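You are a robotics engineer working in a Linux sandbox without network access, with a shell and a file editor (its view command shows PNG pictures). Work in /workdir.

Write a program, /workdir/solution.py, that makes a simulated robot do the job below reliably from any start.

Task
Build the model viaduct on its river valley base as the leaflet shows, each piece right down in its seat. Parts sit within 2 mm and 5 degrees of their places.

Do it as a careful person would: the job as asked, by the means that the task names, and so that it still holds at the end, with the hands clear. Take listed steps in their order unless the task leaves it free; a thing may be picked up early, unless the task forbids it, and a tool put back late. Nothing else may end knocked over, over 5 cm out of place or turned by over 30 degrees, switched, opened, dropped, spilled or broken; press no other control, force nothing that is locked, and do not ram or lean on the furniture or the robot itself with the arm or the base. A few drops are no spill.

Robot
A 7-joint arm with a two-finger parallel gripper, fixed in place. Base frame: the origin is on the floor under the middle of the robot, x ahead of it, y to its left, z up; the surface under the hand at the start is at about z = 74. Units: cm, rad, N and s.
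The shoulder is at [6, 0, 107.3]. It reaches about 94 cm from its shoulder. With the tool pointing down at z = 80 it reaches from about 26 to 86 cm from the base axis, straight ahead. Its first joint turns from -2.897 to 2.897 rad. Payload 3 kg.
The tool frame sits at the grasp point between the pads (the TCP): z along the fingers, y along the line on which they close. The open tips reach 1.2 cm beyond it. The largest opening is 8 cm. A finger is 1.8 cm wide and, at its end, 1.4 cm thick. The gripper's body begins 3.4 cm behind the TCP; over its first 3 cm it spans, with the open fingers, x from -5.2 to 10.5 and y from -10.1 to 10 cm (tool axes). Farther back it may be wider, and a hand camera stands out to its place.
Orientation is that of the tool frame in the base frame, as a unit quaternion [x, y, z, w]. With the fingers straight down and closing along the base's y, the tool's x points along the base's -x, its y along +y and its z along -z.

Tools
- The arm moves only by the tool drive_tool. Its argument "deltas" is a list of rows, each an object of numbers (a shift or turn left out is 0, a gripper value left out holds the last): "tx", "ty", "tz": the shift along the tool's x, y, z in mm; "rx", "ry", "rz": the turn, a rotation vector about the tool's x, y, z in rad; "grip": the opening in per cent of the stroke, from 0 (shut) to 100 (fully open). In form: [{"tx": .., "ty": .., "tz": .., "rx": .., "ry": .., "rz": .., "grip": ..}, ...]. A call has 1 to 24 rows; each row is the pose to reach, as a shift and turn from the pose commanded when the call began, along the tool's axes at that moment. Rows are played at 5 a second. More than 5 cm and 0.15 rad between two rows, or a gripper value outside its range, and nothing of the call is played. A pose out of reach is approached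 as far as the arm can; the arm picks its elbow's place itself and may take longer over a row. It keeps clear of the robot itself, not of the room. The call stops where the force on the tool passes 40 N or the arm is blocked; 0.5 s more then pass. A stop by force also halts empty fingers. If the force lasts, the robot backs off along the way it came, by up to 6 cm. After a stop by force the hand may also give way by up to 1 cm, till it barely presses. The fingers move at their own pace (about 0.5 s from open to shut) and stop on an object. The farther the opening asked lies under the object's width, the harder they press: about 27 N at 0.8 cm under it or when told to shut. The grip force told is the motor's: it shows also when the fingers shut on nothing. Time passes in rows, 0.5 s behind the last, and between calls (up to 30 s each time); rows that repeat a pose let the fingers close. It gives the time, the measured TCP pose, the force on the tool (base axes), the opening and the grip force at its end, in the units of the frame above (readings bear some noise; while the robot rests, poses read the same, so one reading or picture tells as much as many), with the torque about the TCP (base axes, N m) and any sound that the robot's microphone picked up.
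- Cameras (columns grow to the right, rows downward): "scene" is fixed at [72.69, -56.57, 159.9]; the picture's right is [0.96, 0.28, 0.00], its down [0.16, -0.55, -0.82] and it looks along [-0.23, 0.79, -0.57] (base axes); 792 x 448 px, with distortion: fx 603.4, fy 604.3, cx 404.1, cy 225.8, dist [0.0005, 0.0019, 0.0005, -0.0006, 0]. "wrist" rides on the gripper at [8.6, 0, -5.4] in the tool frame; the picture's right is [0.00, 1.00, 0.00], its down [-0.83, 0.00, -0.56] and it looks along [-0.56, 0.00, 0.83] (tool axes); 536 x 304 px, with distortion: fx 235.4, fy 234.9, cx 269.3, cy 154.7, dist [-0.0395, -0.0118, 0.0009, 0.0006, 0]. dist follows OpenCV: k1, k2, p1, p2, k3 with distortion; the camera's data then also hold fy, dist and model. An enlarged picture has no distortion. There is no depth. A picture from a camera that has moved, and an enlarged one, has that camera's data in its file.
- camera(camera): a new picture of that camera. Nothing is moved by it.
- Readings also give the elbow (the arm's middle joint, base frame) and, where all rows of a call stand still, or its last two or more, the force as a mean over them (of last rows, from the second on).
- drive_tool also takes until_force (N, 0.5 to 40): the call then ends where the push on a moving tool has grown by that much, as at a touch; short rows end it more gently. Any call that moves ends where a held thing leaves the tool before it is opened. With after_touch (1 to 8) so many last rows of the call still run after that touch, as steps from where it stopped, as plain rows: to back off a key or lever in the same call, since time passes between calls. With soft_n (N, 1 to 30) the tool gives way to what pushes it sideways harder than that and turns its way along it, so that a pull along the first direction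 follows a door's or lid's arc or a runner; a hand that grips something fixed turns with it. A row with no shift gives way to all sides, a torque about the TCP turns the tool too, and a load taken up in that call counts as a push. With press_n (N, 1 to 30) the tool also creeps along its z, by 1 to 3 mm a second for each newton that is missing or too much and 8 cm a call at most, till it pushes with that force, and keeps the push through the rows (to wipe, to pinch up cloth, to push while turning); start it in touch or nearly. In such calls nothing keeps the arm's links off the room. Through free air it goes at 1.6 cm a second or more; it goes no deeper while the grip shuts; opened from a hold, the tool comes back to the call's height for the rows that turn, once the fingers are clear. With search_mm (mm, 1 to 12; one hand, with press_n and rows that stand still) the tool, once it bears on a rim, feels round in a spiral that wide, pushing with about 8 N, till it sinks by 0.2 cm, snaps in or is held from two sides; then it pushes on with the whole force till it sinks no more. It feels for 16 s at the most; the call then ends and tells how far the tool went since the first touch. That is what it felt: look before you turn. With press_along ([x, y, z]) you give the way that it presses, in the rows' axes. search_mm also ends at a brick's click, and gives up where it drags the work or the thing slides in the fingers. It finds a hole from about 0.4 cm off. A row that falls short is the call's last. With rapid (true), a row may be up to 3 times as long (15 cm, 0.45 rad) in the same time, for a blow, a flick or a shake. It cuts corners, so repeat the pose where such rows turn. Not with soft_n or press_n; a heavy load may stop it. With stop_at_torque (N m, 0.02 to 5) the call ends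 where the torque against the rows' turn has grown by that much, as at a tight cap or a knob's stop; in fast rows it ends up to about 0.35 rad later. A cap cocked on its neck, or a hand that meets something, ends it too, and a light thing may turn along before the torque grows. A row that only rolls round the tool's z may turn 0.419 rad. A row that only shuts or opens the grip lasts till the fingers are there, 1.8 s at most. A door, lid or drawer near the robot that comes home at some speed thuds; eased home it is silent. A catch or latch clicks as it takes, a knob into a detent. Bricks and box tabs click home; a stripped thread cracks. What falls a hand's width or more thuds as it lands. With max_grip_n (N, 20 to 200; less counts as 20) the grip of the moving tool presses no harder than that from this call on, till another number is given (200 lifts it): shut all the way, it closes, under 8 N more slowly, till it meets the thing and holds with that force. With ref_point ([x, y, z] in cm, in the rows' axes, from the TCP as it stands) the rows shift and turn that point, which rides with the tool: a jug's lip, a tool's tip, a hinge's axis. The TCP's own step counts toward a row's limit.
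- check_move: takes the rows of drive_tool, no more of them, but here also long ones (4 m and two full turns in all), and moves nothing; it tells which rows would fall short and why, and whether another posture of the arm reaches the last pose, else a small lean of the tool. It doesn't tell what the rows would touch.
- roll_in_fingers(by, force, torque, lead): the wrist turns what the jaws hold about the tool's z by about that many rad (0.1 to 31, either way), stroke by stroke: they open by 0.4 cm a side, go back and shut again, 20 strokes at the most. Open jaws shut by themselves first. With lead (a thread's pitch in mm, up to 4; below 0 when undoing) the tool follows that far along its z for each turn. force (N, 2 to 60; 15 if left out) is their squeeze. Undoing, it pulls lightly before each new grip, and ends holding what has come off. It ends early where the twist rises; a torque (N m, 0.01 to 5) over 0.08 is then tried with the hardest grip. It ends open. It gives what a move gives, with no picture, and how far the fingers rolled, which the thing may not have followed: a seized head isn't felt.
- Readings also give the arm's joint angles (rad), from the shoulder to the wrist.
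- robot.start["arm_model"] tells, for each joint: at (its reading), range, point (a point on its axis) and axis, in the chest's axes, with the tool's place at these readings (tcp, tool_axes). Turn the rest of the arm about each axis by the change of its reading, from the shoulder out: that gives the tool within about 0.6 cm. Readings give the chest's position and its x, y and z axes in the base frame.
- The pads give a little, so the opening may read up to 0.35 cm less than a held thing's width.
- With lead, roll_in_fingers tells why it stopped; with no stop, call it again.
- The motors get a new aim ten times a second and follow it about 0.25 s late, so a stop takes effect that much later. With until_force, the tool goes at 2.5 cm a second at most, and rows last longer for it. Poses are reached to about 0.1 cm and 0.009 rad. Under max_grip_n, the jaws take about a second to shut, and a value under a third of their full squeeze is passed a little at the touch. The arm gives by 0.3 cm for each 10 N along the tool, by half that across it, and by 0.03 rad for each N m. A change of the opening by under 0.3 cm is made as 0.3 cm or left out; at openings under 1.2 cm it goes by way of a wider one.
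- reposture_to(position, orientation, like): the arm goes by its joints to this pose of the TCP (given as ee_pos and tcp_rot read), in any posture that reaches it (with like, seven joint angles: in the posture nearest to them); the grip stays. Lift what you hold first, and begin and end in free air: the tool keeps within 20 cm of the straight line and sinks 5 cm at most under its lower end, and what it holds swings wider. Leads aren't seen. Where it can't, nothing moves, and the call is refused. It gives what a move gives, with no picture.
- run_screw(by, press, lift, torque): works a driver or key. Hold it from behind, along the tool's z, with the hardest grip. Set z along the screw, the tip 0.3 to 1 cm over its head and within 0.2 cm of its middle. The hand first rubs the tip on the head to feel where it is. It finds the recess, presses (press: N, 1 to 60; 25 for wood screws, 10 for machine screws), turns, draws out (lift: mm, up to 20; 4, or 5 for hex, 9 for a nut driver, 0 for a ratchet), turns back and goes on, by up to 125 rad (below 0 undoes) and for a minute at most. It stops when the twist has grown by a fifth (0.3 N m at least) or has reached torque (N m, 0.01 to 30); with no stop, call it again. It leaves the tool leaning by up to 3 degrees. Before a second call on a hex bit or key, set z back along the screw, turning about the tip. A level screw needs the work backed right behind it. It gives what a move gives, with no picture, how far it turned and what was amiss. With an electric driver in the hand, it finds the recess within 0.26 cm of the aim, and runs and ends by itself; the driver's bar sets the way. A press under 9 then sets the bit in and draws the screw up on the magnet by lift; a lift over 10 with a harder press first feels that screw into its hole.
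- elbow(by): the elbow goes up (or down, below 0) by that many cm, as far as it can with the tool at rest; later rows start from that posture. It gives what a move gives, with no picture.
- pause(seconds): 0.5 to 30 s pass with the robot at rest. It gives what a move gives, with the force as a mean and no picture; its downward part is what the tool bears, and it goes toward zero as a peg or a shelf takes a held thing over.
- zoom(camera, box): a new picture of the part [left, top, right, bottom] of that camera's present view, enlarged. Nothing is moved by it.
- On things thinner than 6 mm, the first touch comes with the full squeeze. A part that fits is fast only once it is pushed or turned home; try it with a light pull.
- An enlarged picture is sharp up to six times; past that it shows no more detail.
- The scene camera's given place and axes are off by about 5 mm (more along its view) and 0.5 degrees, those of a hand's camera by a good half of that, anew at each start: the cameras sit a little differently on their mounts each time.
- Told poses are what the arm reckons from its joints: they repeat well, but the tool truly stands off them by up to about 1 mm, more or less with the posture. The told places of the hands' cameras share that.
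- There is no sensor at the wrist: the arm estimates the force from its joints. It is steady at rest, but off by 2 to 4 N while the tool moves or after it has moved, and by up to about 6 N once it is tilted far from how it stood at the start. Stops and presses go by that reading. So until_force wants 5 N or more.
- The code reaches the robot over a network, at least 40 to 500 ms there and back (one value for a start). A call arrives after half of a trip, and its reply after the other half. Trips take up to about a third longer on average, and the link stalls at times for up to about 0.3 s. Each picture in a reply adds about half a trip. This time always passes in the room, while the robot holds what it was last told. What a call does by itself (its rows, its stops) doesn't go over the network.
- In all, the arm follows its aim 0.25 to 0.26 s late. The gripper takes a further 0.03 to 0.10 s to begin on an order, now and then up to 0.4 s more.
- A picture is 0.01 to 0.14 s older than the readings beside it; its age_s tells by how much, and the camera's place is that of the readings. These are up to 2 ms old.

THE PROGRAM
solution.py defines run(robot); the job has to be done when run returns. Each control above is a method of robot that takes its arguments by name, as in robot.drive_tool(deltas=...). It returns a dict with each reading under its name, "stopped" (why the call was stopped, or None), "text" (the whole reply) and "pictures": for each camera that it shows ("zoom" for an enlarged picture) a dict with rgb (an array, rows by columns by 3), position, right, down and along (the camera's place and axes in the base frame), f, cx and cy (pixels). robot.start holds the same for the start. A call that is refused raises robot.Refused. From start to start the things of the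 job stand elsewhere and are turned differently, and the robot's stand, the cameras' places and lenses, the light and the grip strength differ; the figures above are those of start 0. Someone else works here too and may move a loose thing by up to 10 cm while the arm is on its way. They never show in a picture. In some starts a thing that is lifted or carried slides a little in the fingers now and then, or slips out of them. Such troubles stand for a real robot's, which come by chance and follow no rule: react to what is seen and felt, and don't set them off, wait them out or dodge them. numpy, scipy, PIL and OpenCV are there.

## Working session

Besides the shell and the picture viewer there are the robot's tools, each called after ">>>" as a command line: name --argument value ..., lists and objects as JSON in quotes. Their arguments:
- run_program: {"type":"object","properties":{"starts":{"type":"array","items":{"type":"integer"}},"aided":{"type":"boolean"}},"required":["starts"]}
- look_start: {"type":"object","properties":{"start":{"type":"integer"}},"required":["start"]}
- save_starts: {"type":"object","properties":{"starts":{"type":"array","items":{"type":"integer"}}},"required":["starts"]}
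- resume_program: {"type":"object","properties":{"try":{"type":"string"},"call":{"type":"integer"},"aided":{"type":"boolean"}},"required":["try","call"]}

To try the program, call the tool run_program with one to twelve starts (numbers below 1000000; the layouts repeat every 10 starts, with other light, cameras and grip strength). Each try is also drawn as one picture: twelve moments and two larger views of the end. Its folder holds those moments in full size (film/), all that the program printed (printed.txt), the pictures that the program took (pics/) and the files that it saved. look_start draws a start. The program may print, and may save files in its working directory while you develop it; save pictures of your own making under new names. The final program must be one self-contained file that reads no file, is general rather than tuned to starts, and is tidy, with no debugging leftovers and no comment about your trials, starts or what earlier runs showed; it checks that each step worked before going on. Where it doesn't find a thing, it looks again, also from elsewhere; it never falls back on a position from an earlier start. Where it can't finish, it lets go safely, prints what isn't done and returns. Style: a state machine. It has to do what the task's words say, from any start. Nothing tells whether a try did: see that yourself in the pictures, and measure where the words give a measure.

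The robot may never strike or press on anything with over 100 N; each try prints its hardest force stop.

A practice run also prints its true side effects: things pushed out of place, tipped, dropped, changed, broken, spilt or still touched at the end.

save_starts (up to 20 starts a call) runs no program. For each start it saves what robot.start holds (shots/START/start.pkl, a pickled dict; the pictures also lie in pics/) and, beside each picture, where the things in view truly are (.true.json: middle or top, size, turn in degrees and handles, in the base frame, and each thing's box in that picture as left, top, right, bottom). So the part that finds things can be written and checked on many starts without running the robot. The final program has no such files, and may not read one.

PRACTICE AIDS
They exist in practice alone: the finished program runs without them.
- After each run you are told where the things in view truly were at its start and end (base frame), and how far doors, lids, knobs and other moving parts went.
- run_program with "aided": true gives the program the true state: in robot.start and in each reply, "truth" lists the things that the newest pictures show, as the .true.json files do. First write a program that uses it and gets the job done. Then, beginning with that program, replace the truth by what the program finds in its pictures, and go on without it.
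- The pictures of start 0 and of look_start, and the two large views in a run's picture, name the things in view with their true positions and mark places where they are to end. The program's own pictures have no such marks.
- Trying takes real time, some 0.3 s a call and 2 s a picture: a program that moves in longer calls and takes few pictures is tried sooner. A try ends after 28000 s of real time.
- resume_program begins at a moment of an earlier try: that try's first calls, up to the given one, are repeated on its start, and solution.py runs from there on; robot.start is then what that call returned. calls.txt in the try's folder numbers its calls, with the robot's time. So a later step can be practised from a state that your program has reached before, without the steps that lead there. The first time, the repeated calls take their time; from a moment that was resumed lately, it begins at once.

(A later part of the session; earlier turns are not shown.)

```bash
cd /workdir; cat dev/arm.py dev/bench.py
```

```text
# ---------------------------------------------------------------- the robot

FINGER = Shape([(block(0, 0.72, 1.85, 1.44, -0.95, 1.2), "rubber"),
                (loft((0, 1.0, 2.0, 1.1, -0.9), (0, 1.95, 2.1, 1.4, -3.4)), "metal")])
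PALM = Shape([
    (block(0, 0, 4.2, 20.2, -10.5, -3.4), "metal"), (block(-4.1, 0, 2.2, 3.0, -8.2, -4.1), "rubber"),
    (apply(pose((8.6, 0, -5.4), turn((0, -0.6, 0))), block(0, 0, 2.4, 2.4, -2.5, 0)), "rubber"),
    (loft((5.0, 0, 6.0, 1.0, -9.6), (8.5, 0, 1.5, 1.0, -6.5)), "rubber"),
    (extrude([(4.8 * np.cos(a), 4.8 * np.sin(a)) for a in np.arange(8) * np.pi / 4], 2, -27, -10.5), "metal"),
])
FINGER_SKIN, PALM_SKIN = FINGER.skin(0.35), PALM.skin(0.9)
PAD = np.array([(x, 0, z) for x in np.linspace(-0.85, 0.85, 18) for z in np.linspace(-0.9, 1.15, 21)])
PAD_AREA, STROKE = 3.9, 8.0


def finger_poses(gap):
    return [flat_pose(0, gap / 2, 0), flat_pose(0, -gap / 2, 0, np.pi)]


def finger_skin(gap):
    return np.vstack([apply(place, FINGER_SKIN) for place in finger_poses(gap)])


def raised(place, height):
    return pose(UP * height) @ place


def clasp(kind, box, axis, tool):
    """The grip that comes nearest to a tool pose while the hand stays off the part and the ground, or None."""
    low, high = box.min(axis=0), box.max(axis=0)
    width = high[axis] - low[axis]
    lies = {number: lie @ tool for number, lie in enumerate(kind.lies)}
    lies = {number: place for number, place in lies.items() if place[2, 2] < -0.55 and abs(place[2, 1]) < 0.2}
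    if not lies:
        return None
    back = max((room - apply(place, points)[:, 2].min()) / -place[2, 2] for place in lies.values()
               for room, points in ((0.15, finger_skin(width + 1.8)), (0.75, PALM_SKIN)))
    part = Body(kind.shape, np.eye(4))
    for more in np.arange(0, 2.5, 0.4):
        drawn = tool @ pose(-UP * (max(back, 0) + more))
        pad = apply(drawn, PAD)
        area = PAD_AREA * np.mean(((pad > low) & (pad < high)).all(axis=1))
        if area < min(0.8, 0.36 * (high - low).min() ** 2):
            break
        if (part.distance(apply(drawn, PALM_SKIN), 0.5).min() > 0.35
                and part.distance(apply(drawn, finger_skin(width + 0.35)), 0.1).min() > 0):
            cost = 1 / np.sqrt(area) + np.linalg.norm(drawn[:3, 3] - kind.shape.centroid) / 3
            return Grip(drawn, width, cost + 3 * min(1 + place[2, 2] for place in lies.values()), lies)
    return None


@lru_cache(maxsize=None)
def all_round(kind):
    """Grips from all sides of a part. Those that serve in two lies can turn it from one to the other."""
    grips = []
    angles = np.radians(np.add.outer((0, 90, 180, 270), (0, 20, 35, 45, 55, 70))).ravel()
    for axis, box in kind.clasps:
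        middle, size = box.mean(axis=0), np.ptp(box, axis=0)
        spans = (size / 2 - 0.7).clip(0) * (np.arange(3) != axis)
        sites = product(*(np.unique(np.linspace(-span, span, 5 if span > 3 else 3)) for span in spans))
        for site, side, angle in product(sites, SIDES, angles):
            closing = side * np.eye(3)[axis]
            along = turn(closing * angle) @ np.eye(3)[axis - 1]
            tool = pose(middle + site, np.column_stack([np.cross(closing, along), closing, along]))
            grips.append(clasp(kind, box, axis, tool))
    return sorted(filter(None, grips), key=lambda grip: grip.cost)


def stopover_plans(kind, lie):
    """Yields (grips, next lie, grips to go on with) for a part in some lie, first what brings it nearest to upright."""
    easiest = sorted(kind.grips, key=lambda grip: grip.cost)[:2]
    if lie == 0:
        yield kind.grips, 0, easiest
    grips, turns = all_round(kind), [0] + [np.inf] * (len(kind.lies) - 1)
    for grip in grips * 3:
        for number in grip.lies:
            turns[number] = min(turns[number], 1 + min(turns[other] for other in grip.lies))
    for goal in np.argsort(turns):
        if turns[goal] < turns[lie] or goal == lie:
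            onward = {tuple(grip.tool[:3, :3].round(1).flat): grip for grip in grips[::-1]
                      if goal in grip.lies and min(turns[other] for other in grip.lies) < turns[goal]}
            yield [grip for grip in grips if {lie, goal} <= grip.lies], goal, list(onward.values()) if goal else easiest


class Arm:
    """Straight moves of the tool, and what the arm can reach. `tool` is the measured pose, `aim` the commanded."""

    WRIST_RANGE = np.radians((-190, 102))

    def __init__(self, robot):
        self.robot = robot
        model = robot.start["arm_model"]
        points, tcp, axis = np.array(model["point"]), np.array(model["tcp"]), np.array(model["axis"][6])
        self.shoulder = points[0] + robot.start["chest position"]
        self.links = np.linalg.norm(points[3] - points[0]), np.linalg.norm(points[4] - points[3])
        self.hand_length = (tcp - points[4]) @ axis
        self.wrist_offset = np.linalg.norm(np.cross(tcp - points[4], axis))
        self.note(robot.start)
        self.aim = self.tool

    def note(self, reply):
        self.tool = pose(reply["ee_pos"], Rotation.from_quat(reply["tcp_rot"]).as_matrix())
        self.gap, self.squeeze = reply["finger_gap"], reply["gripper_force"]
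        self.stopped = reply["stopped"]

    def wrist(self, tool):
        inward = unit(apply(inverse(tool), self.shoulder) * (1, 1, 0))
        return apply(tool, inward * self.wrist_offset - UP * self.hand_length)

    def posture(self, tool):
        """The reach that is left at a tool pose, and about how far the last joint is turned there."""
        x, y, z = apply(inverse(tool), self.shoulder) + UP * self.hand_length
        spare = sum(self.links) - np.hypot(np.hypot(x, y) - self.wrist_offset, z)
        return spare, (-np.arctan2(y, x) + 1.25 * np.pi) % (2 * np.pi) - 1.25 * np.pi

    def forearm_room(self, tool, points):
        """How far points are from the wrist and the forearm, taken to run straight to the shoulder."""
        wrist = self.wrist(tool)
        along = unit(self.shoulder - wrist)
        nearest = wrist + np.outer(((points - wrist) @ along).clip(0), along)
        return np.linalg.norm(points - nearest, axis=1).min() - 7.0

    def bend(self, tool):
        """About how far the hand is bent down from the line of the forearm, with the elbow up."""
        (upper, fore), line = self.links, self.wrist(tool) - self.shoulder
        distance = np.linalg.norm(line)
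        corner = np.arccos(np.clip((fore ** 2 + distance ** 2 - upper ** 2) / (2 * fore * distance), -1, 1))
        forearm = np.arcsin(line[2] / distance) - corner - 0.21
        return forearm - np.arctan2(tool[2, 2], tool[:2, 2] @ unit(line[:2]))

    def strain(self, tool):
        """A cost for working at a tool pose and just over it; infinite where the arm cannot."""
        spare, wrist = self.posture(tool)
        spare = min(spare, self.posture(raised(tool, 5))[0])
        if not (0.7 < spare < 48 and tool[2, 2] < -0.55 and self.WRIST_RANGE[0] < wrist < self.WRIST_RANGE[1]):
            return np.inf
        bend = self.bend(tool)
        cramp = 1.5 * max(0.0, 2.5 - spare) + 4 * max(0.0, 0.7 + tool[2, 2]) + 6 * max(0.0, 0.25 - bend)
        return cramp + 0.25 * wrist ** 2 if bend > -0.3 and self.wrist(tool)[2] > TABLE + 9.5 else np.inf

    def within_reach(self, tool, spare=0.7):
        """The pose itself or, if that is too far out, one drawn towards the shoulder."""
        tool = tool.copy()
        for _ in range(4):
            tool[:2, 3] += unit((self.shoulder - tool[:3, 3])[:2]) * max(0.0, spare - self.posture(tool)[0])
        return tool

    def path(self, start, goal, step):
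        """Poses from start to goal, eased at both ends, that turn the way the last joint allows."""
        bearings = [np.arctan2(*(end[:2, 3] - self.shoulder[:2])[::-1]) for end in (start, goal)]
        swing = (bearings[1] - bearings[0] + np.pi) % (2 * np.pi) - np.pi
        swing -= self.posture(goal)[1] - self.posture(start)[1]
        rest = turn_vector(start[:3, :3].T @ turn(-UP * swing) @ goal[:3, :3])
        direct = turn_vector(start[:3, :3].T @ goal[:3, :3])
        if np.linalg.norm(direct) < 1.0:
            swing, rest = 0.0, direct
        shift = goal[:3, 3] - start[:3, 3]
        count = int(1.3 * max(np.linalg.norm(shift) / step, (abs(swing) + np.linalg.norm(rest)) / 0.13)) + 1
        shares = np.arange(1, count + 1) / count
        shares -= 0.3 * np.sin(2 * np.pi * shares) / (2 * np.pi)
        return [pose(start[:3, 3] + share * shift, turn(UP * swing * share) @ start[:3, :3] @ turn(rest * share))
                for share in shares]

    def way(self, start, goal):
        """A fast path that gives way inwards where it would leave the arm's reach."""
        path = self.path(start, goal, 4.5)
        if min(self.posture(place)[0] for place in path) > 0.6:
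            return path
        return [self.within_reach(place) for place in self.path(start, goal, 2.8)]

    def follow(self, poses, opening=None, touching=False, **options):
        """Drives through poses. False if the move was cut short."""
        for first in range(0, len(poses), 24):
            rows = []
            for place in poses[first:first + 24]:
                twist = pose_twist(inverse(self.aim) @ place) * (10, 10, 10, 1, 1, 1)
                rows.append(dict(zip(("tx", "ty", "tz", "rx", "ry", "rz"), twist.tolist())))
                if opening is not None:
                    rows[-1]["grip"] = float(np.clip(100 * opening / STROKE, 0, 100))
            self.note(self.robot.drive_tool(deltas=rows, **options))
            if self.stopped or offset(self.tool, place) > 1.0:
                self.aim = self.tool
                return False
            # Single landings scatter, so only a part of each miss is taken to be the arm's bias.
            self.aim = place if touching else place @ twist_pose(0.4 * pose_twist(inverse(place) @ self.tool))
        return True

    def move(self, goal, step=3.0, opening=None, **options):
        return self.follow(self.path(self.aim, goal, step), opening, **options)

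    def slide(self, shift, step=3.0, **options):
        """Moves without touching the orientation, which the arm keeps better than it finds it."""
        return self.move(pose(shift) @ self.aim, step, **options)

    def nudge(self, goal, axis):
        """A fine correction. The arm skips or rounds up tiny steps, so it goes by way of a small roll about an axis."""
        detour = pose(goal[:3, 3] + UP * 0.25, turn(axis * 0.03) @ goal[:3, :3])
        return self.follow(self.path(self.aim, detour, 0.5) + [goal], until_force=8)

    def feel_down(self):
        """Presses straight down. On a rim, the hand feels round in a small spiral till what it holds drops in."""
        self.follow([self.aim] * 2, press_n=10, search_mm=3, press_along=(-self.aim[2, :3]).tolist())
        self.aim = self.tool

    def set_opening(self, opening):
        self.follow([self.aim] * 2, opening, touching=True)

    def holds(self, width):
        return width - 0.4 < self.gap < width + 0.3 and self.squeeze > 5


def camera_pose(picture):
    axes = np.column_stack([picture["right"], picture["down"], picture["along"]])
    return pose(picture["position"], Rotation.from_matrix(axes).as_matrix())


class Cameras:
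    """Takes undistorted, enlarged pictures, with the cameras' poses corrected as far as they are known."""

    def __init__(self, robot, arm):
        self.robot, self.arm = robot, arm
        self.frames = {name: View(picture["rgb"], picture["f"], (picture["cx"], picture["cy"]), camera_pose(picture))
                       for name, picture in robot.start["pictures"].items()}
        self.mount = inverse(arm.tool) @ self.frames["wrist"].pose
        self.correction = {"wrist": np.eye(4), "scene": np.eye(4)}

    def correct(self, camera, motion):
        self.correction[camera] = self.correction[camera] @ motion

    def look(self, camera, points=None, largest=3.0):
        """The camera's whole view, or that part of it which holds some points."""
        frame = self.frames[camera]
        if camera == "wrist":
            frame.pose = self.arm.tool @ self.mount
        size = np.array([frame.width, frame.height], float)
        middle, half = size / 2, size / 2
        if points is not None:
            pixels = frame.project(points).clip(0, size)
            low, high = pixels.min(axis=0), pixels.max(axis=0)
            half = size / 2 * np.clip(((high - low + 24) / size).max(), 1 / largest, 1)
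            middle = np.clip((low + high) / 2, half, size - half)
        picture = self.robot.zoom(camera=camera, box=np.r_[middle - half, middle + half].tolist())["pictures"]["zoom"]
        told = camera_pose(picture)
        view = View(picture["rgb"], picture["f"], (picture["cx"] - 0.5, picture["cy"] - 0.5),
                    told @ self.correction[camera])
        if camera == "wrist":
            self.arm.tool = told @ inverse(self.mount)
        view.screens = [Body(FINGER, self.arm.tool @ place) for place in finger_poses(self.arm.gap)]
        return view

    def aimed(self, target, camera_yaw, lean, height):
        """The tool pose, at a height over a point, from which the hand camera looks at that point."""
        tool = pose(rotation=tool_axes(camera_yaw, lean))
        camera = tool @ self.mount
        tool[:3, 3] = target - camera[:3, 3] + camera[:3, 2] * (height + camera[2, 3]) / camera[2, 2]
        return self.arm.within_reach(tool, 2.0)


# ---------------------------------------------------------------- the bench, and planning


def cheapest_first(rated):
    return sorted((entry for entry in rated if entry[0] < np.inf), key=lambda entry: entry[0])


class Transfer:
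    """One piece's way to its seat (`step` is its place in the leaflet) or to a stopover on a tray.

    `gripped` is the part's pose in the tool's frame since it last moved in the fingers, `held` the latest measure.
    `tow` is a tray and its load, if they are to be pulled aside before the part is lifted."""

    def __init__(self, part, grip, openings, goal, step=None):
        self.part, self.grip, self.goal, self.step = part, grip, goal, step
        self.taking, self.leaving = openings
        self.origin, self.tow = part.pose, []
        self.gripped = self.held = inverse(grip.tool)


class Bench:
    """What is known of the things on the table, and how the hand can get at them."""

    def __init__(self, arm):
        self.arm = arm
        self.base, self.trays, self.loose, self.built = None, [], [], {}
        self.pulled = False

    @property
    def model(self):
        return [self.base, *self.built.values()] if self.base else []

    @property
    def things(self):
        return self.model + self.trays + self.loose

    @property
    def next_step(self):
        return min(set(range(len(LEAFLET))) - set(self.built), default=None)

    def others(self, part):
        return [thing for thing in self.things if thing is not part]

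    def seat(self, step):
        return self.base.pose @ LEAFLET[step][1]

    def lay_flat(self, base_pose):
        """Puts the base, with all that is built on it, level on the table."""
        self.base.pose = flat_pose(*base_pose[:2, 3], TABLE, yaw_of(base_pose))
        for step, part in self.built.items():
            part.pose = self.seat(step)

    def enter(self, part, step):
        self.loose.remove(part)
        self.built[step] = part
        self.lay_flat(self.base.pose)

    def bed(self, part):
        """Lays a part that is nearly level, and nearly on the ground, exactly so."""
        level = part.turned(turn_onto(part.up, UP))
        level = raised(level, -self.room(apply(level, part.kind.skin), self.model + self.trays))
        if offset(level, part.pose, part.shape.hull) < 0.27:
            part.pose = level

    def missing(self, kind):
        wanted = sum(piece is kind and step not in self.built for step, (piece, _) in enumerate(LEAFLET))
        return wanted - sum(part.kind is kind for part in self.loose)

    def ground(self, middle, radius, pitch):
        """Spots round a point on which something could lie, by the material there."""
        size = int(2 * radius / pitch) + 1
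        camera = pose((*middle[:2], TABLE + 2000), tool_axes(0))
        view = View(np.zeros((size, size, 3)), 2000 / pitch, (size / 2, size / 2), camera)
        rendering = Rendering(view, self.model + self.trays + [Body(TOP, pose(UP * TABLE))])
        pixels = np.indices((size, size)).reshape(2, -1).T
        pixels = pixels[np.linalg.norm(pixels - view.centre, axis=1) < size / 2]
        faces, rays = rendering.at(pixels), view.rays(pixels)
        spots = apply(camera, rays / np.einsum("ij,ij->i", rays, rendering.planes[faces])[:, None])
        materials = rendering.materials[faces]
        return {MATERIALS[index]: spots[materials == index] for index in set(materials)}

    def room(self, points, scene):
        return min([points[:, 2].min() - TABLE] + [body.distance(points, 1.5).min() for body in scene])

    def headroom(self, points, scene, margin):
        """How far points have to rise to be over everything that stands near or under them."""
        rise = TABLE + margin - points[:, 2].min()
        for body in scene:
            corners = body.corners
            sides = ConvexHull(corners[:, :2]).equations
            over = (points[:, :2] @ sides[:, :2].T + sides[:, 2]).max(axis=1) < margin
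            if over.any():
                rise = max(rise, corners[:, 2].max() + margin - points[over, 2].min())
        return rise

    def opening(self, part, grip, scene):
        """How wide the fingers can open round a part where it is; None if the hand or arm has no room there."""
        tool = part.in_jaws(grip) @ grip.tool
        palm = apply(tool, PALM_SKIN)
        if self.room(palm, scene) < 0.6 or part.distance(palm).min() < 0.25:
            return None
        if self.arm.forearm_room(tool, np.vstack([body.corners for body in scene])) < 1.0:
            return None
        if self.room(apply(tool, finger_skin(grip.width)), scene) < 0.05:
            return None
        for play in (1.8, 1.2, 0.7, 3.2):
            gap = min(grip.width + play, STROKE)
            fingers = apply(tool, finger_skin(gap))
            way_in = np.vstack([fingers + UP * height for height in (0, 1.5, 3)])
            if self.room(way_in, scene) > 0.12 and part.distance(way_in, 0.5).min() > 0.12:
                return gap
        return None

    def effort(self, part, grip):
        return grip.cost + 2 * part.failed_grips[grip] + self.arm.strain(part.in_jaws(grip) @ grip.tool)

    def ways_to_take(self, part, grips, scene):
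        """Yields (cost, grip, opening), the easiest first."""
        for cost, grip in cheapest_first((self.effort(part, grip), grip) for grip in grips):
            opening = self.opening(part, grip, scene)
            if opening:
                yield cost, grip, opening

    def neighbours(self, step):
        """The sides, along the viaduct, at which a seat is hemmed in, and how high over it."""
        kind, seat = LEAFLET[step][0], self.seat(step)
        skin = apply(raised(seat, kind.entry + 0.3), kind.skin)
        found = {side: part.corners[:, 2].max() - seat[2, 3] for side, part in product(SIDES, self.built.values())
                 if part.distance(skin + self.base.pose[:3, 0] * side * 0.3, 0.1).min() < 0}
        return list(found), max(found.values(), default=0.0)

    def to_seat(self, parts, step, grips=None):
        """The easiest way to carry one of some parts straight to a seat."""
        kind, rated = LEAFLET[step][0], []
        in_the_way = {part for part in self.loose if part.overlaps([Part(kind, self.seat(step))], depth=0)}
        parts = [part for part in parts if part.kind is kind and part.lie == 0 and in_the_way <= {part}]
        for part, end, grip in product(parts, kind.ends, grips or kind.grips):
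            rated.append((self.effort(part, grip) + self.arm.strain(self.seat(step) @ end @ grip.tool), part, end, grip))
        for _, part, end, grip in cheapest_first(rated):
            scene = self.others(part)
            taking = self.opening(part, grip, scene)
            leaving = taking and self.opening(Part(kind, self.seat(step) @ end), grip, scene)
            if leaving:
                return Transfer(part, grip, (taking, leaving), LEAFLET[step][1] @ end, step)
        return None

    def free_places(self, part, lie):
        """Poses on the trays at which a part would lie clear of everything else."""
        kind, scene = part.kind, self.others(part)
        for tray in self.trays:
            length, width = tray.shape.high[:2] * 2
            for yaw in np.arange(12) * np.pi / 6:
                lying = flat_pose(0, 0, TRAY, yaw) @ kind.lies[lie]
                span = np.abs(apply(lying, kind.shape.hull)[:, :2]).max(axis=0) * 2 + 1
                if span[0] > length or span[1] > width:
                    continue
                for spot in spots_in(np.eye(4), length - span[0], width - span[1], 2.5):
                    place = tray.pose @ pose(spot) @ lying
                    skin = apply(place, kind.skin)
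                    skin = skin[skin[:, 2] < TABLE + TRAY + 1.5] + UP * 0.3
                    if tray.distance(skin).min() > 0.15 and all(
                            body.distance(skin, 1.5).min() >= 1.5 for body in scene if body is not tray):
                        yield place

    def placing(self, part, ways, lie, onward):
        """The easiest of some ways to lay a part on a tray such that one of the onward grips can take it there."""
        scene, rated = self.others(part), []
        for place in self.free_places(part, lie) if ways and onward else ():
            later, then = min(((self.arm.strain(place @ grip.tool) + grip.cost, grip) for grip in onward),
                              key=lambda entry: entry[0])
            later += 0.02 * offset(place, part.pose)
            rated += [(later + cost + self.arm.strain(place @ grip.tool), place, grip, taking, then)
                      for cost, grip, taking in ways if later < np.inf]
        for _, place, grip, taking, then in cheapest_first(rated):
            stand_in = Part(part.kind, place)
            leaving = self.opening(stand_in, grip, scene)
            if leaving and self.opening(stand_in, then, scene):
                return Transfer(part, grip, (taking, leaving), place)
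        return None

    def to_stopover(self, parts):
        """A way to move the first movable of some parts to where, and how, it is better to take."""
        for part in parts:
            for grips, lie, onward in stopover_plans(part.kind, part.lie) if part.stopovers < 6 else ():
                ways = list(islice(self.ways_to_take(part, grips, self.others(part)), 6))
                transfer = self.placing(part, ways, lie, onward)
                if transfer:
                    return transfer
        return None

    def tray_of(self, kind):
        return next((tray for tray in self.trays if kind in TRAYS[tray.kind]), None)

    def towing(self, step):
        """If the viaduct leaves the hand no room at some holder: a transfer that first pulls their tray back."""
        tray = self.tray_of(PARAPET)
        if self.pulled or not tray:
            return None
        load = [part for part in self.loose if tray.distance(part.corners, 0.3).min() < 0.3]
        standing = [part for part in load if part.kind is PARAPET and part.lie == 0]
        if all(any(self.ways_to_take(part, PARAPET.grips, self.model)) for part in standing):
            return None
        transfer = self.to_seat([part for part in standing if np.linalg.norm(part.middle - tray.middle) < 7], step)
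        if transfer:
            transfer.tow = [tray] + load
        return transfer

    def strays(self):
        """The loose parts that have fallen over or lie on the model."""
        into_base = inverse(self.base.pose)
        return [part for part in self.loose if part.lie or
                (np.abs(apply(into_base @ part.pose, part.kind.skin)) < self.base.shape.high + 0.5)[:, :2].all(1).any()]

    def plan(self, step):
        """The next transfer towards a step. Strays come first."""
        strays = self.strays()
        parts = [part for part in self.loose if part.kind is LEAFLET[step][0]]
        return (self.to_seat(strays, step) or self.to_stopover(strays) or self.towing(step)
                or self.to_seat(parts, step) or self.to_stopover(parts))
```

```bash
cd /workdir; sed -n 1,330p dev/builder.py
```

```text
# ---------------------------------------------------------------- the state machine

# Where the hand camera looks from, in the base's frame: the point looked at, camera yaw and lean in degrees.
STATIONS = [(-28, -6, 290, 0), (-14, -6, 345, 12), (0, -10, 270, -15), (14, -6, 195, 0),
            (34, -8, 230, 12), (34, -8, 310, 0)]

# The ways in which a pose may be off, as shifts and turns, the likeliest first.
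LYING = np.array([(0.3, 0.3, 0.06, 0.003, 0.003, 0.03), (1.2, 1.2, 0.06, 0.003, 0.003, 0.12)])
PROPPED = np.maximum(LYING, (0, 0, 0.2, 0.03, 0.03, 0))
STANDING = np.array([(0.12, 0.12, 0.08, 0.003, 0.003, 0.005), (0.5, 0.5, 0.08, 0.003, 0.003, 0.02)])
PUSHED_ASIDE = np.vstack([STANDING, (1.8, 1.8, 0.08, 0.003, 0.003, 0.075)])
SEATED = np.array([(0.15, 0.15, 0.2, 0.02, 0.02, 0.02), (0.6, 0.6, 0.8, 0.08, 0.08, 0.08)])
GRIPPED = np.array([(0.08, 0.07, 0.06, 0.012, 0.008, 0.012), (0.3, 0.07, 0.4, 0.012, 0.05, 0.012)])
HELD = np.array([(0.03, 0.05, 0.2, 0.012, 0.008, 0.012), (0.03, 0.05, 0.7, 0.012, 0.008, 0.012),
                 (0.06, 0.05, 0.1, 0.012, 0.06, 0.012), (0.6, 0.07, 1.5, 0.012, 0.12, 0.012)])
SHAKEN = np.vstack([(0.1, 0.05, 0.3, 0.012, 0.05, 0.012), HELD[[0, 3]]])

PUSH = 14.0
# A part's way in between two neighbours: its leading end's shift towards them and height over them, and its tilt.
DIP = [(-0.15, 0.4, 0.045), (-0.3, 0.4, 0.09), (-0.3, 0.1, 0.09), (-0.3, -0.25, 0.09), (-0.3, -0.55, 0.09),
       (-0.3, -0.55, 0.09), (-0.08, -0.55, 0.09), (0.16, -0.55, 0.09), (0.16, -0.55, 0.09), (0.16, -0.55, 0.06),
       (0.16, -0.55, 0.03), (0.16, -0.55, 0), (0.16, -0.55, 0), (0, -0.8, 0)]
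RETRY_SHIFTS = 0.08 * np.array([(0, 0, 0), (0, 0, 0), (0, 1, 0), (0, -1, 0), (1, 0, 0), (-1, 0, 0)])


class Builder:
    """Each state is a method that does one thing, checks it and returns the state that follows."""

    def __init__(self, robot):
        self.arm = Arm(robot)
        self.cameras = Cameras(robot, self.arm)
        self.bench = Bench(self.arm)
        self.job, self.carrying = None, False
        self.last_seen, self.searches = {}, 0
        self.surveyed = self.door_known = False
        self.setbacks, self.fresh_starts = Counter(), Counter()

    def run(self):
        state = self.find_base
        while state:
            state = self.advance(state)

    def advance(self, state):
        try:
            return state()
        except self.arm.robot.Refused as refusal:
            print(f"The robot refused: {refusal}")
            return None if state == self.give_up else self.start_afresh

    def setback(self, reason, limit, state):
        """Goes on with a state, unless the same thing has gone wrong too often for the present step."""
        key = reason, len(self.bench.built)
        self.setbacks[key] += 1
        if self.setbacks[key] <= limit:
            return state
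        print(f"Trouble: {reason}.")
        return self.start_afresh

    def lose(self, part, reason, where=None):
        """Forgets a part, so that it is looked for round its last place or another point."""
        self.bench.loose.remove(part)
        self.last_seen[part.kind] = part.middle if where is None else where.copy()
        self.carrying, self.searches = False, 0
        self.door_known &= part.kind is not HUT
        return self.setback(f"the {part.kind.name} {reason}", 5, self.seek)

    def slipped_out(self):
        return self.lose(self.job.part, "slipped out", self.arm.tool[:3, 3])

    # ---- moving

    def outline(self, tool):
        """Points on the hand and on what it carries, with the tool at a pose."""
        points = [PALM_SKIN, finger_skin(self.arm.gap)]
        if self.carrying:
            points.append(apply(self.job.held, self.job.part.kind.skin))
        return apply(tool, np.vstack(points))

    def above(self, tool, margin):
        obstacles = self.bench.others(self.job.part if self.carrying else None)
        return raised(tool, max(0.0, self.bench.headroom(self.outline(tool), obstacles, margin)))

    def rise_to(self, height):
        """Lifts the empty hand to at least a height over the table, and opens it."""
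        arm = self.arm
        arm.move(arm.within_reach(raised(arm.aim, max(0.0, TABLE + height - arm.aim[2, 3]))))
        arm.set_opening(STROKE)

    def travel(self, goal, opening=None):
        """Up, across over everything that stands in between, and down to a pose. If cut short, by a wider way."""
        arm = self.arm
        for margin, spare in ((2.5, 0.7), (6.0, 4.0)):
            height = max(self.above(place, margin)[2, 3] for place in [arm.aim] + arm.way(arm.aim, goal))
            start, end = (arm.within_reach(raised(place, height - place[2, 3]), spare) for place in (arm.aim, goal))
            if arm.follow(arm.path(arm.aim, start, 3.0) + arm.way(start, end) + arm.path(end, goal, 3.0), opening):
                return True
            if self.carrying and self.dropped():
                break
        return False

    def target(self):
        job = self.job
        return job.goal if job.step is None else self.bench.base.pose @ job.goal

    def hover(self, height, aside=0.0):
        """The tool pose that holds the part over its goal, shifted along the viaduct by `aside`."""
        shift = (aside, 0, height) + RETRY_SHIFTS[self.job.part.tries % len(RETRY_SHIFTS)]
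        return pose(self.bench.base.pose[:3, :3] @ shift) @ self.target() @ inverse(self.job.held)

    def height_left(self):
        return (self.arm.tool @ self.job.held - self.target())[2, 3]

    def dropped(self):
        return not self.arm.holds(self.job.grip.width)

    # ---- looking

    def pictures_of(self, points):
        return [self.cameras.look("wrist"), self.cameras.look("wrist", points)]

    def tour(self, tools):
        """Pictures of the hand camera from some poses, taken in the handier order."""
        if offset(tools[-1], self.arm.tool) < offset(tools[0], self.arm.tool):
            tools = tools[::-1]
        views = []
        for tool in tools:
            self.travel(self.above(tool, 2.5))
            views.append(self.cameras.look("wrist"))
        return views

    def close_look(self, points, camera_yaw):
        """Pictures of some points, slantwise from one side."""
        views = self.tour([self.cameras.aimed(points.mean(axis=0), camera_yaw, 0.2, 6)])
        return views + [self.cameras.look("wrist", points)]

    def refit_part(self, views, part, frame=None, scale=1.0):
        level = part.up[2] > 0.9997
        frame = flat_pose(*part.middle, yaw_of(part.pose)) if frame is None else frame
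        found = refit(views, [part], self.bench.things, frame, (LYING if level else PROPPED) * scale, 0.35)
        if found and not level:
            self.bench.bed(part)
        return found

    def refit_model(self, views, frame, priors=STANDING):
        return refit(views, self.bench.model, self.bench.things, frame, priors)

    def calibrate(self, views):
        self.cameras.correct("wrist", calibrate(views, self.bench.things, self.cameras.correction["wrist"]))

    # ---- taking stock

    def find_base(self):
        arm, bench = self.arm, self.bench
        spots = spots_in(flat_pose(*arm.shoulder[:2], TABLE), 176, 176, 1.5)
        spots = spots[np.abs(np.linalg.norm(spots[:, :2] - arm.shoulder[:2], axis=1) - 60) < 28]
        for camera in ("scene", "wrist"):
            for base in search([self.cameras.look(camera)], BASE, [], {"table": spots}, least=0.35):
                reverse = bench.built and base.pose[:3, 0] @ bench.base.pose[:3, 0] < 0
                bench.base = base
                bench.lay_flat(base.pose @ HALF_TURN if reverse else base.pose)
                return self.survey
        return self.setback("the base is not to be seen", 4, self.look_round)

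    def look_round(self):
        """Swings the hand aside, high over the table, which gives both cameras a new view."""
        arm, tries = self.arm, sum(self.setbacks.values())
        self.rise_to(36)
        bearing = np.arctan2(*(arm.aim[:2, 3] - arm.shoulder[:2])[::-1]) + 0.35 * tries * (-1) ** tries
        place = np.r_[arm.shoulder[:2] + 48 * np.array([np.cos(bearing), np.sin(bearing)]), TABLE + 36]
        arm.move(pose(place, tool_axes(bearing + np.pi)))
        return self.find_base

    def survey(self):
        """Finds the base exactly, then the trays and the pieces on them."""
        bench, height = self.bench, 24 + 3 * self.fresh_starts[len(self.bench.built)]
        self.rise_to(height)
        bench.trays, bench.loose = [], []
        origin = bench.base.pose
        views = self.tour([self.cameras.aimed(apply(origin, (x, y, 0)), yaw_of(origin) + np.radians(yaw),
                                              np.radians(lean), height) for x, y, yaw, lean in STATIONS])
        locate(views, bench.model, [], origin, STANDING[0] * (7, 7, 3, 1, 1, 5))
        bench.lay_flat(bench.base.pose)
        self.calibrate(views)
        if not self.refit_model(views, origin):
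            self.cameras.correction["wrist"] = np.eye(4)
            return self.setback("the base is not to be seen", 4, self.look_round)
        if not bench.built and turn_to_fit(views, Part(BASE, bench.base.pose), [], 0.02):
            bench.lay_flat(bench.base.pose @ HALF_TURN)
            return self.setback("the base's front is in doubt", 2, self.survey)
        spots = spots_in(bench.base.pose @ flat_pose(0, -8, 0), 110, 50, 1.5)
        for tray_kind, kinds in TRAYS.items():
            best = []
            guesses = search(views, tray_kind, bench.things, {"table": spots}, 3, least=0.2)
            for tray, end in product(guesses, tray_kind.ends):
                best = max(best, self.search_tray(views, Part(tray_kind, tray.pose @ end)), key=len)
                if len(best) > sum(map(bench.missing, kinds)):
                    break
            if best:
                bench.trays.append(best[0])
                bench.loose += best[1:]
                spots = spots[best[0].distance(spots, 6.0) > 5]
        self.calibrate(views)
        self.surveyed, self.door_known, self.searches = True, False, 0
        return self.select

    def search_tray(self, views, tray):
        """The tray, followed by the pieces that stand square on it."""
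        found = [tray]
        for kind in filter(self.bench.missing, TRAYS[tray.kind]):
            if kind is PARAPET:
                spots = apply(tray.pose, [(x, y, TRAY) for x, y in HOLDERS])
            else:
                spots = spots_in(raised(tray.pose, TRAY), *tray.shape.high[:2] * 2, kind.grain)
            yaws = yaw_of(tray.pose) + np.arange(2 if kind.reversible else 4) * np.pi / 2
            found += search(views, kind, self.bench.things + found, {"wood": spots}, self.bench.missing(kind), yaws)
        return found

    def seek(self):
        """Looks for missing pieces, in whatever way they lie, in widening circles and from new sides."""
        arm, bench, step = self.arm, self.bench, self.bench.next_step
        kind = next(filter(bench.missing, PIECES))
        home = (bench.tray_of(kind) or bench.base).middle
        last = self.last_seen.get(kind, home)
        middle, radius, height = [(last, 14, 21), (last, 22, 24), (home, 22, 24), (bench.base.middle, 32, 29)][self.searches]
        middle = np.r_[middle[:2], TABLE + 1]
        inward = np.arctan2(*(arm.shoulder - middle)[1::-1])
        sides = (-55, 45, 135) if self.searches % 2 == 0 else (-85, 0, 95, 170)
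        self.rise_to(height)
        views = self.tour([self.cameras.aimed(middle, inward - np.radians(side), 0.0, height) for side in sides])
        for part in list(bench.loose):
            near = np.linalg.norm((part.middle - middle)[:2]) < radius
            if near and in_sight(views, part, bench.things) and not self.refit_part(views, part):
                bench.loose.remove(part)
                self.last_seen[part.kind] = part.middle
        part = self.try_place(views, LEAFLET[step][0], bench.seat(step))
        if part and offset(part.pose, bench.seat(step), part.shape.hull) < 0.25:
            bench.enter(part, step)
        if self.job:
            self.try_place(views, self.job.part.kind, self.job.origin)
        for kind in filter(bench.missing, PIECES):
            ground = bench.ground(middle, radius, kind.grain)
            for part in search(views, kind, bench.things, ground, bench.missing(kind),
                               rests=range(len(kind.rests)), tilt=0.05):
                bench.bed(part)
                bench.loose.append(part)
        self.searches += 1
        return self.select

    def try_place(self, views, kind, place):
        """Looks for a missing piece at a likely place. Gives the piece, or None."""
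        bench, guess = self.bench, Part(kind, place)
        if bench.missing(kind) and refit(views, [guess], bench.things, place, SEATED, SEEN):
            if not guess.overlaps(bench.loose):
                bench.loose.append(guess)
                return guess
        return None

    def look_at_door(self):
        """Tells the hut's front from its back."""
        hut = next(part for part in self.bench.loose if part.kind is HUT)
        if apply(inverse(hut.pose), self.arm.shoulder)[1] < 0:
            hut.pose = hut.pose @ HALF_TURN
        views = self.close_look(hut.corners, yaw_of(hut.pose) + np.pi / 2)
        if not self.refit_part(views, hut):
            return self.lose(hut, "is not where it was")
        door, wall = brightness(views[-1], apply(hut.pose @ HALF_TURN, DOOR_AND_WALL))
        if door > wall + 0.3:
            hut.pose = hut.pose @ HALF_TURN
        self.door_known = True
        return self.select

    # ---- taking a piece

    def select(self):
        bench, step = self.bench, self.bench.next_step
        if not self.surveyed:
            if self.fresh_starts[len(bench.built)] > 2:
                return self.give_up
            return self.survey if bench.base else self.find_base
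        if step is None:
            return self.last_look
        if self.searches < 4 and any(map(bench.missing, PIECES)):
            return self.seek
        kind = LEAFLET[step][0]
        if kind is HUT and not self.door_known and any(part.lie == 0 for part in bench.loose):
            return self.look_at_door
        self.job = bench.plan(step)
        if not self.job:
            return self.setback(f"no {kind.name} can be taken", 0, self.select)
        return self.look_at_end if self.job.part.kind is TRACK else self.approach

    def look_at_end(self):
        """Finds where the long track lies lengthwise."""
        part = self.job.part
        tool = part.pose @ self.job.grip.tool
        views = self.tour([self.above(raised(tool @ pose((17, 0, 0)), 7), 2.5)])
        end = pose(apply(tool, (19, 0, 0)), part.pose[:3, :3])
        if not self.refit_part(views, part, end, (3, 1, 1, 1, 0.3, 0.3)):
            return self.lose(part, "is not where it was")
        return self.approach

    def approach(self):
        """Hovers over the part and looks whether it lies where, and which way round, it is thought to."""
        job, part = self.job, self.job.part
        aim = part.in_jaws(job.grip) @ job.grip.tool
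        if not self.travel(self.above(aim, 1.8), job.taking):
            return self.setback("the way is blocked", 2, self.select)
        views = [self.cameras.look("wrist", part.corners, 2.0)]
        if not self.refit_part(views, part):
            return self.lose(part, "is not where it was")
        if part.kind is ABUTMENT:
            turn_to_fit(views, part, self.bench.things, 0.05)
        if offset(part.in_jaws(job.grip) @ job.grip.tool, aim) > 0.6:
            return self.setback("the part keeps moving", 5, self.select)
        return self.grasp

    def grasp(self):
        arm, job, part = self.arm, self.job, self.job.part
        aim = part.in_jaws(job.grip) @ job.grip.tool
        over = raised(aim, arm.aim[2, 3] - aim[2, 3] - 0.5)
        arm.follow(arm.path(arm.aim, over, 0.5) + arm.path(over, aim, 0.65), until_force=8)
        if offset(arm.tool, aim) < 0.35:
            if arm.stopped:
                arm.slide(UP * 0.2)
            arm.set_opening(0)
            if not self.dropped():
                # The jaws centre and square the part, so only a miss within their plane remains.
                miss = pose_twist(inverse(arm.tool) @ aim) * (1, 0, 1, 0, 1, 0)
```

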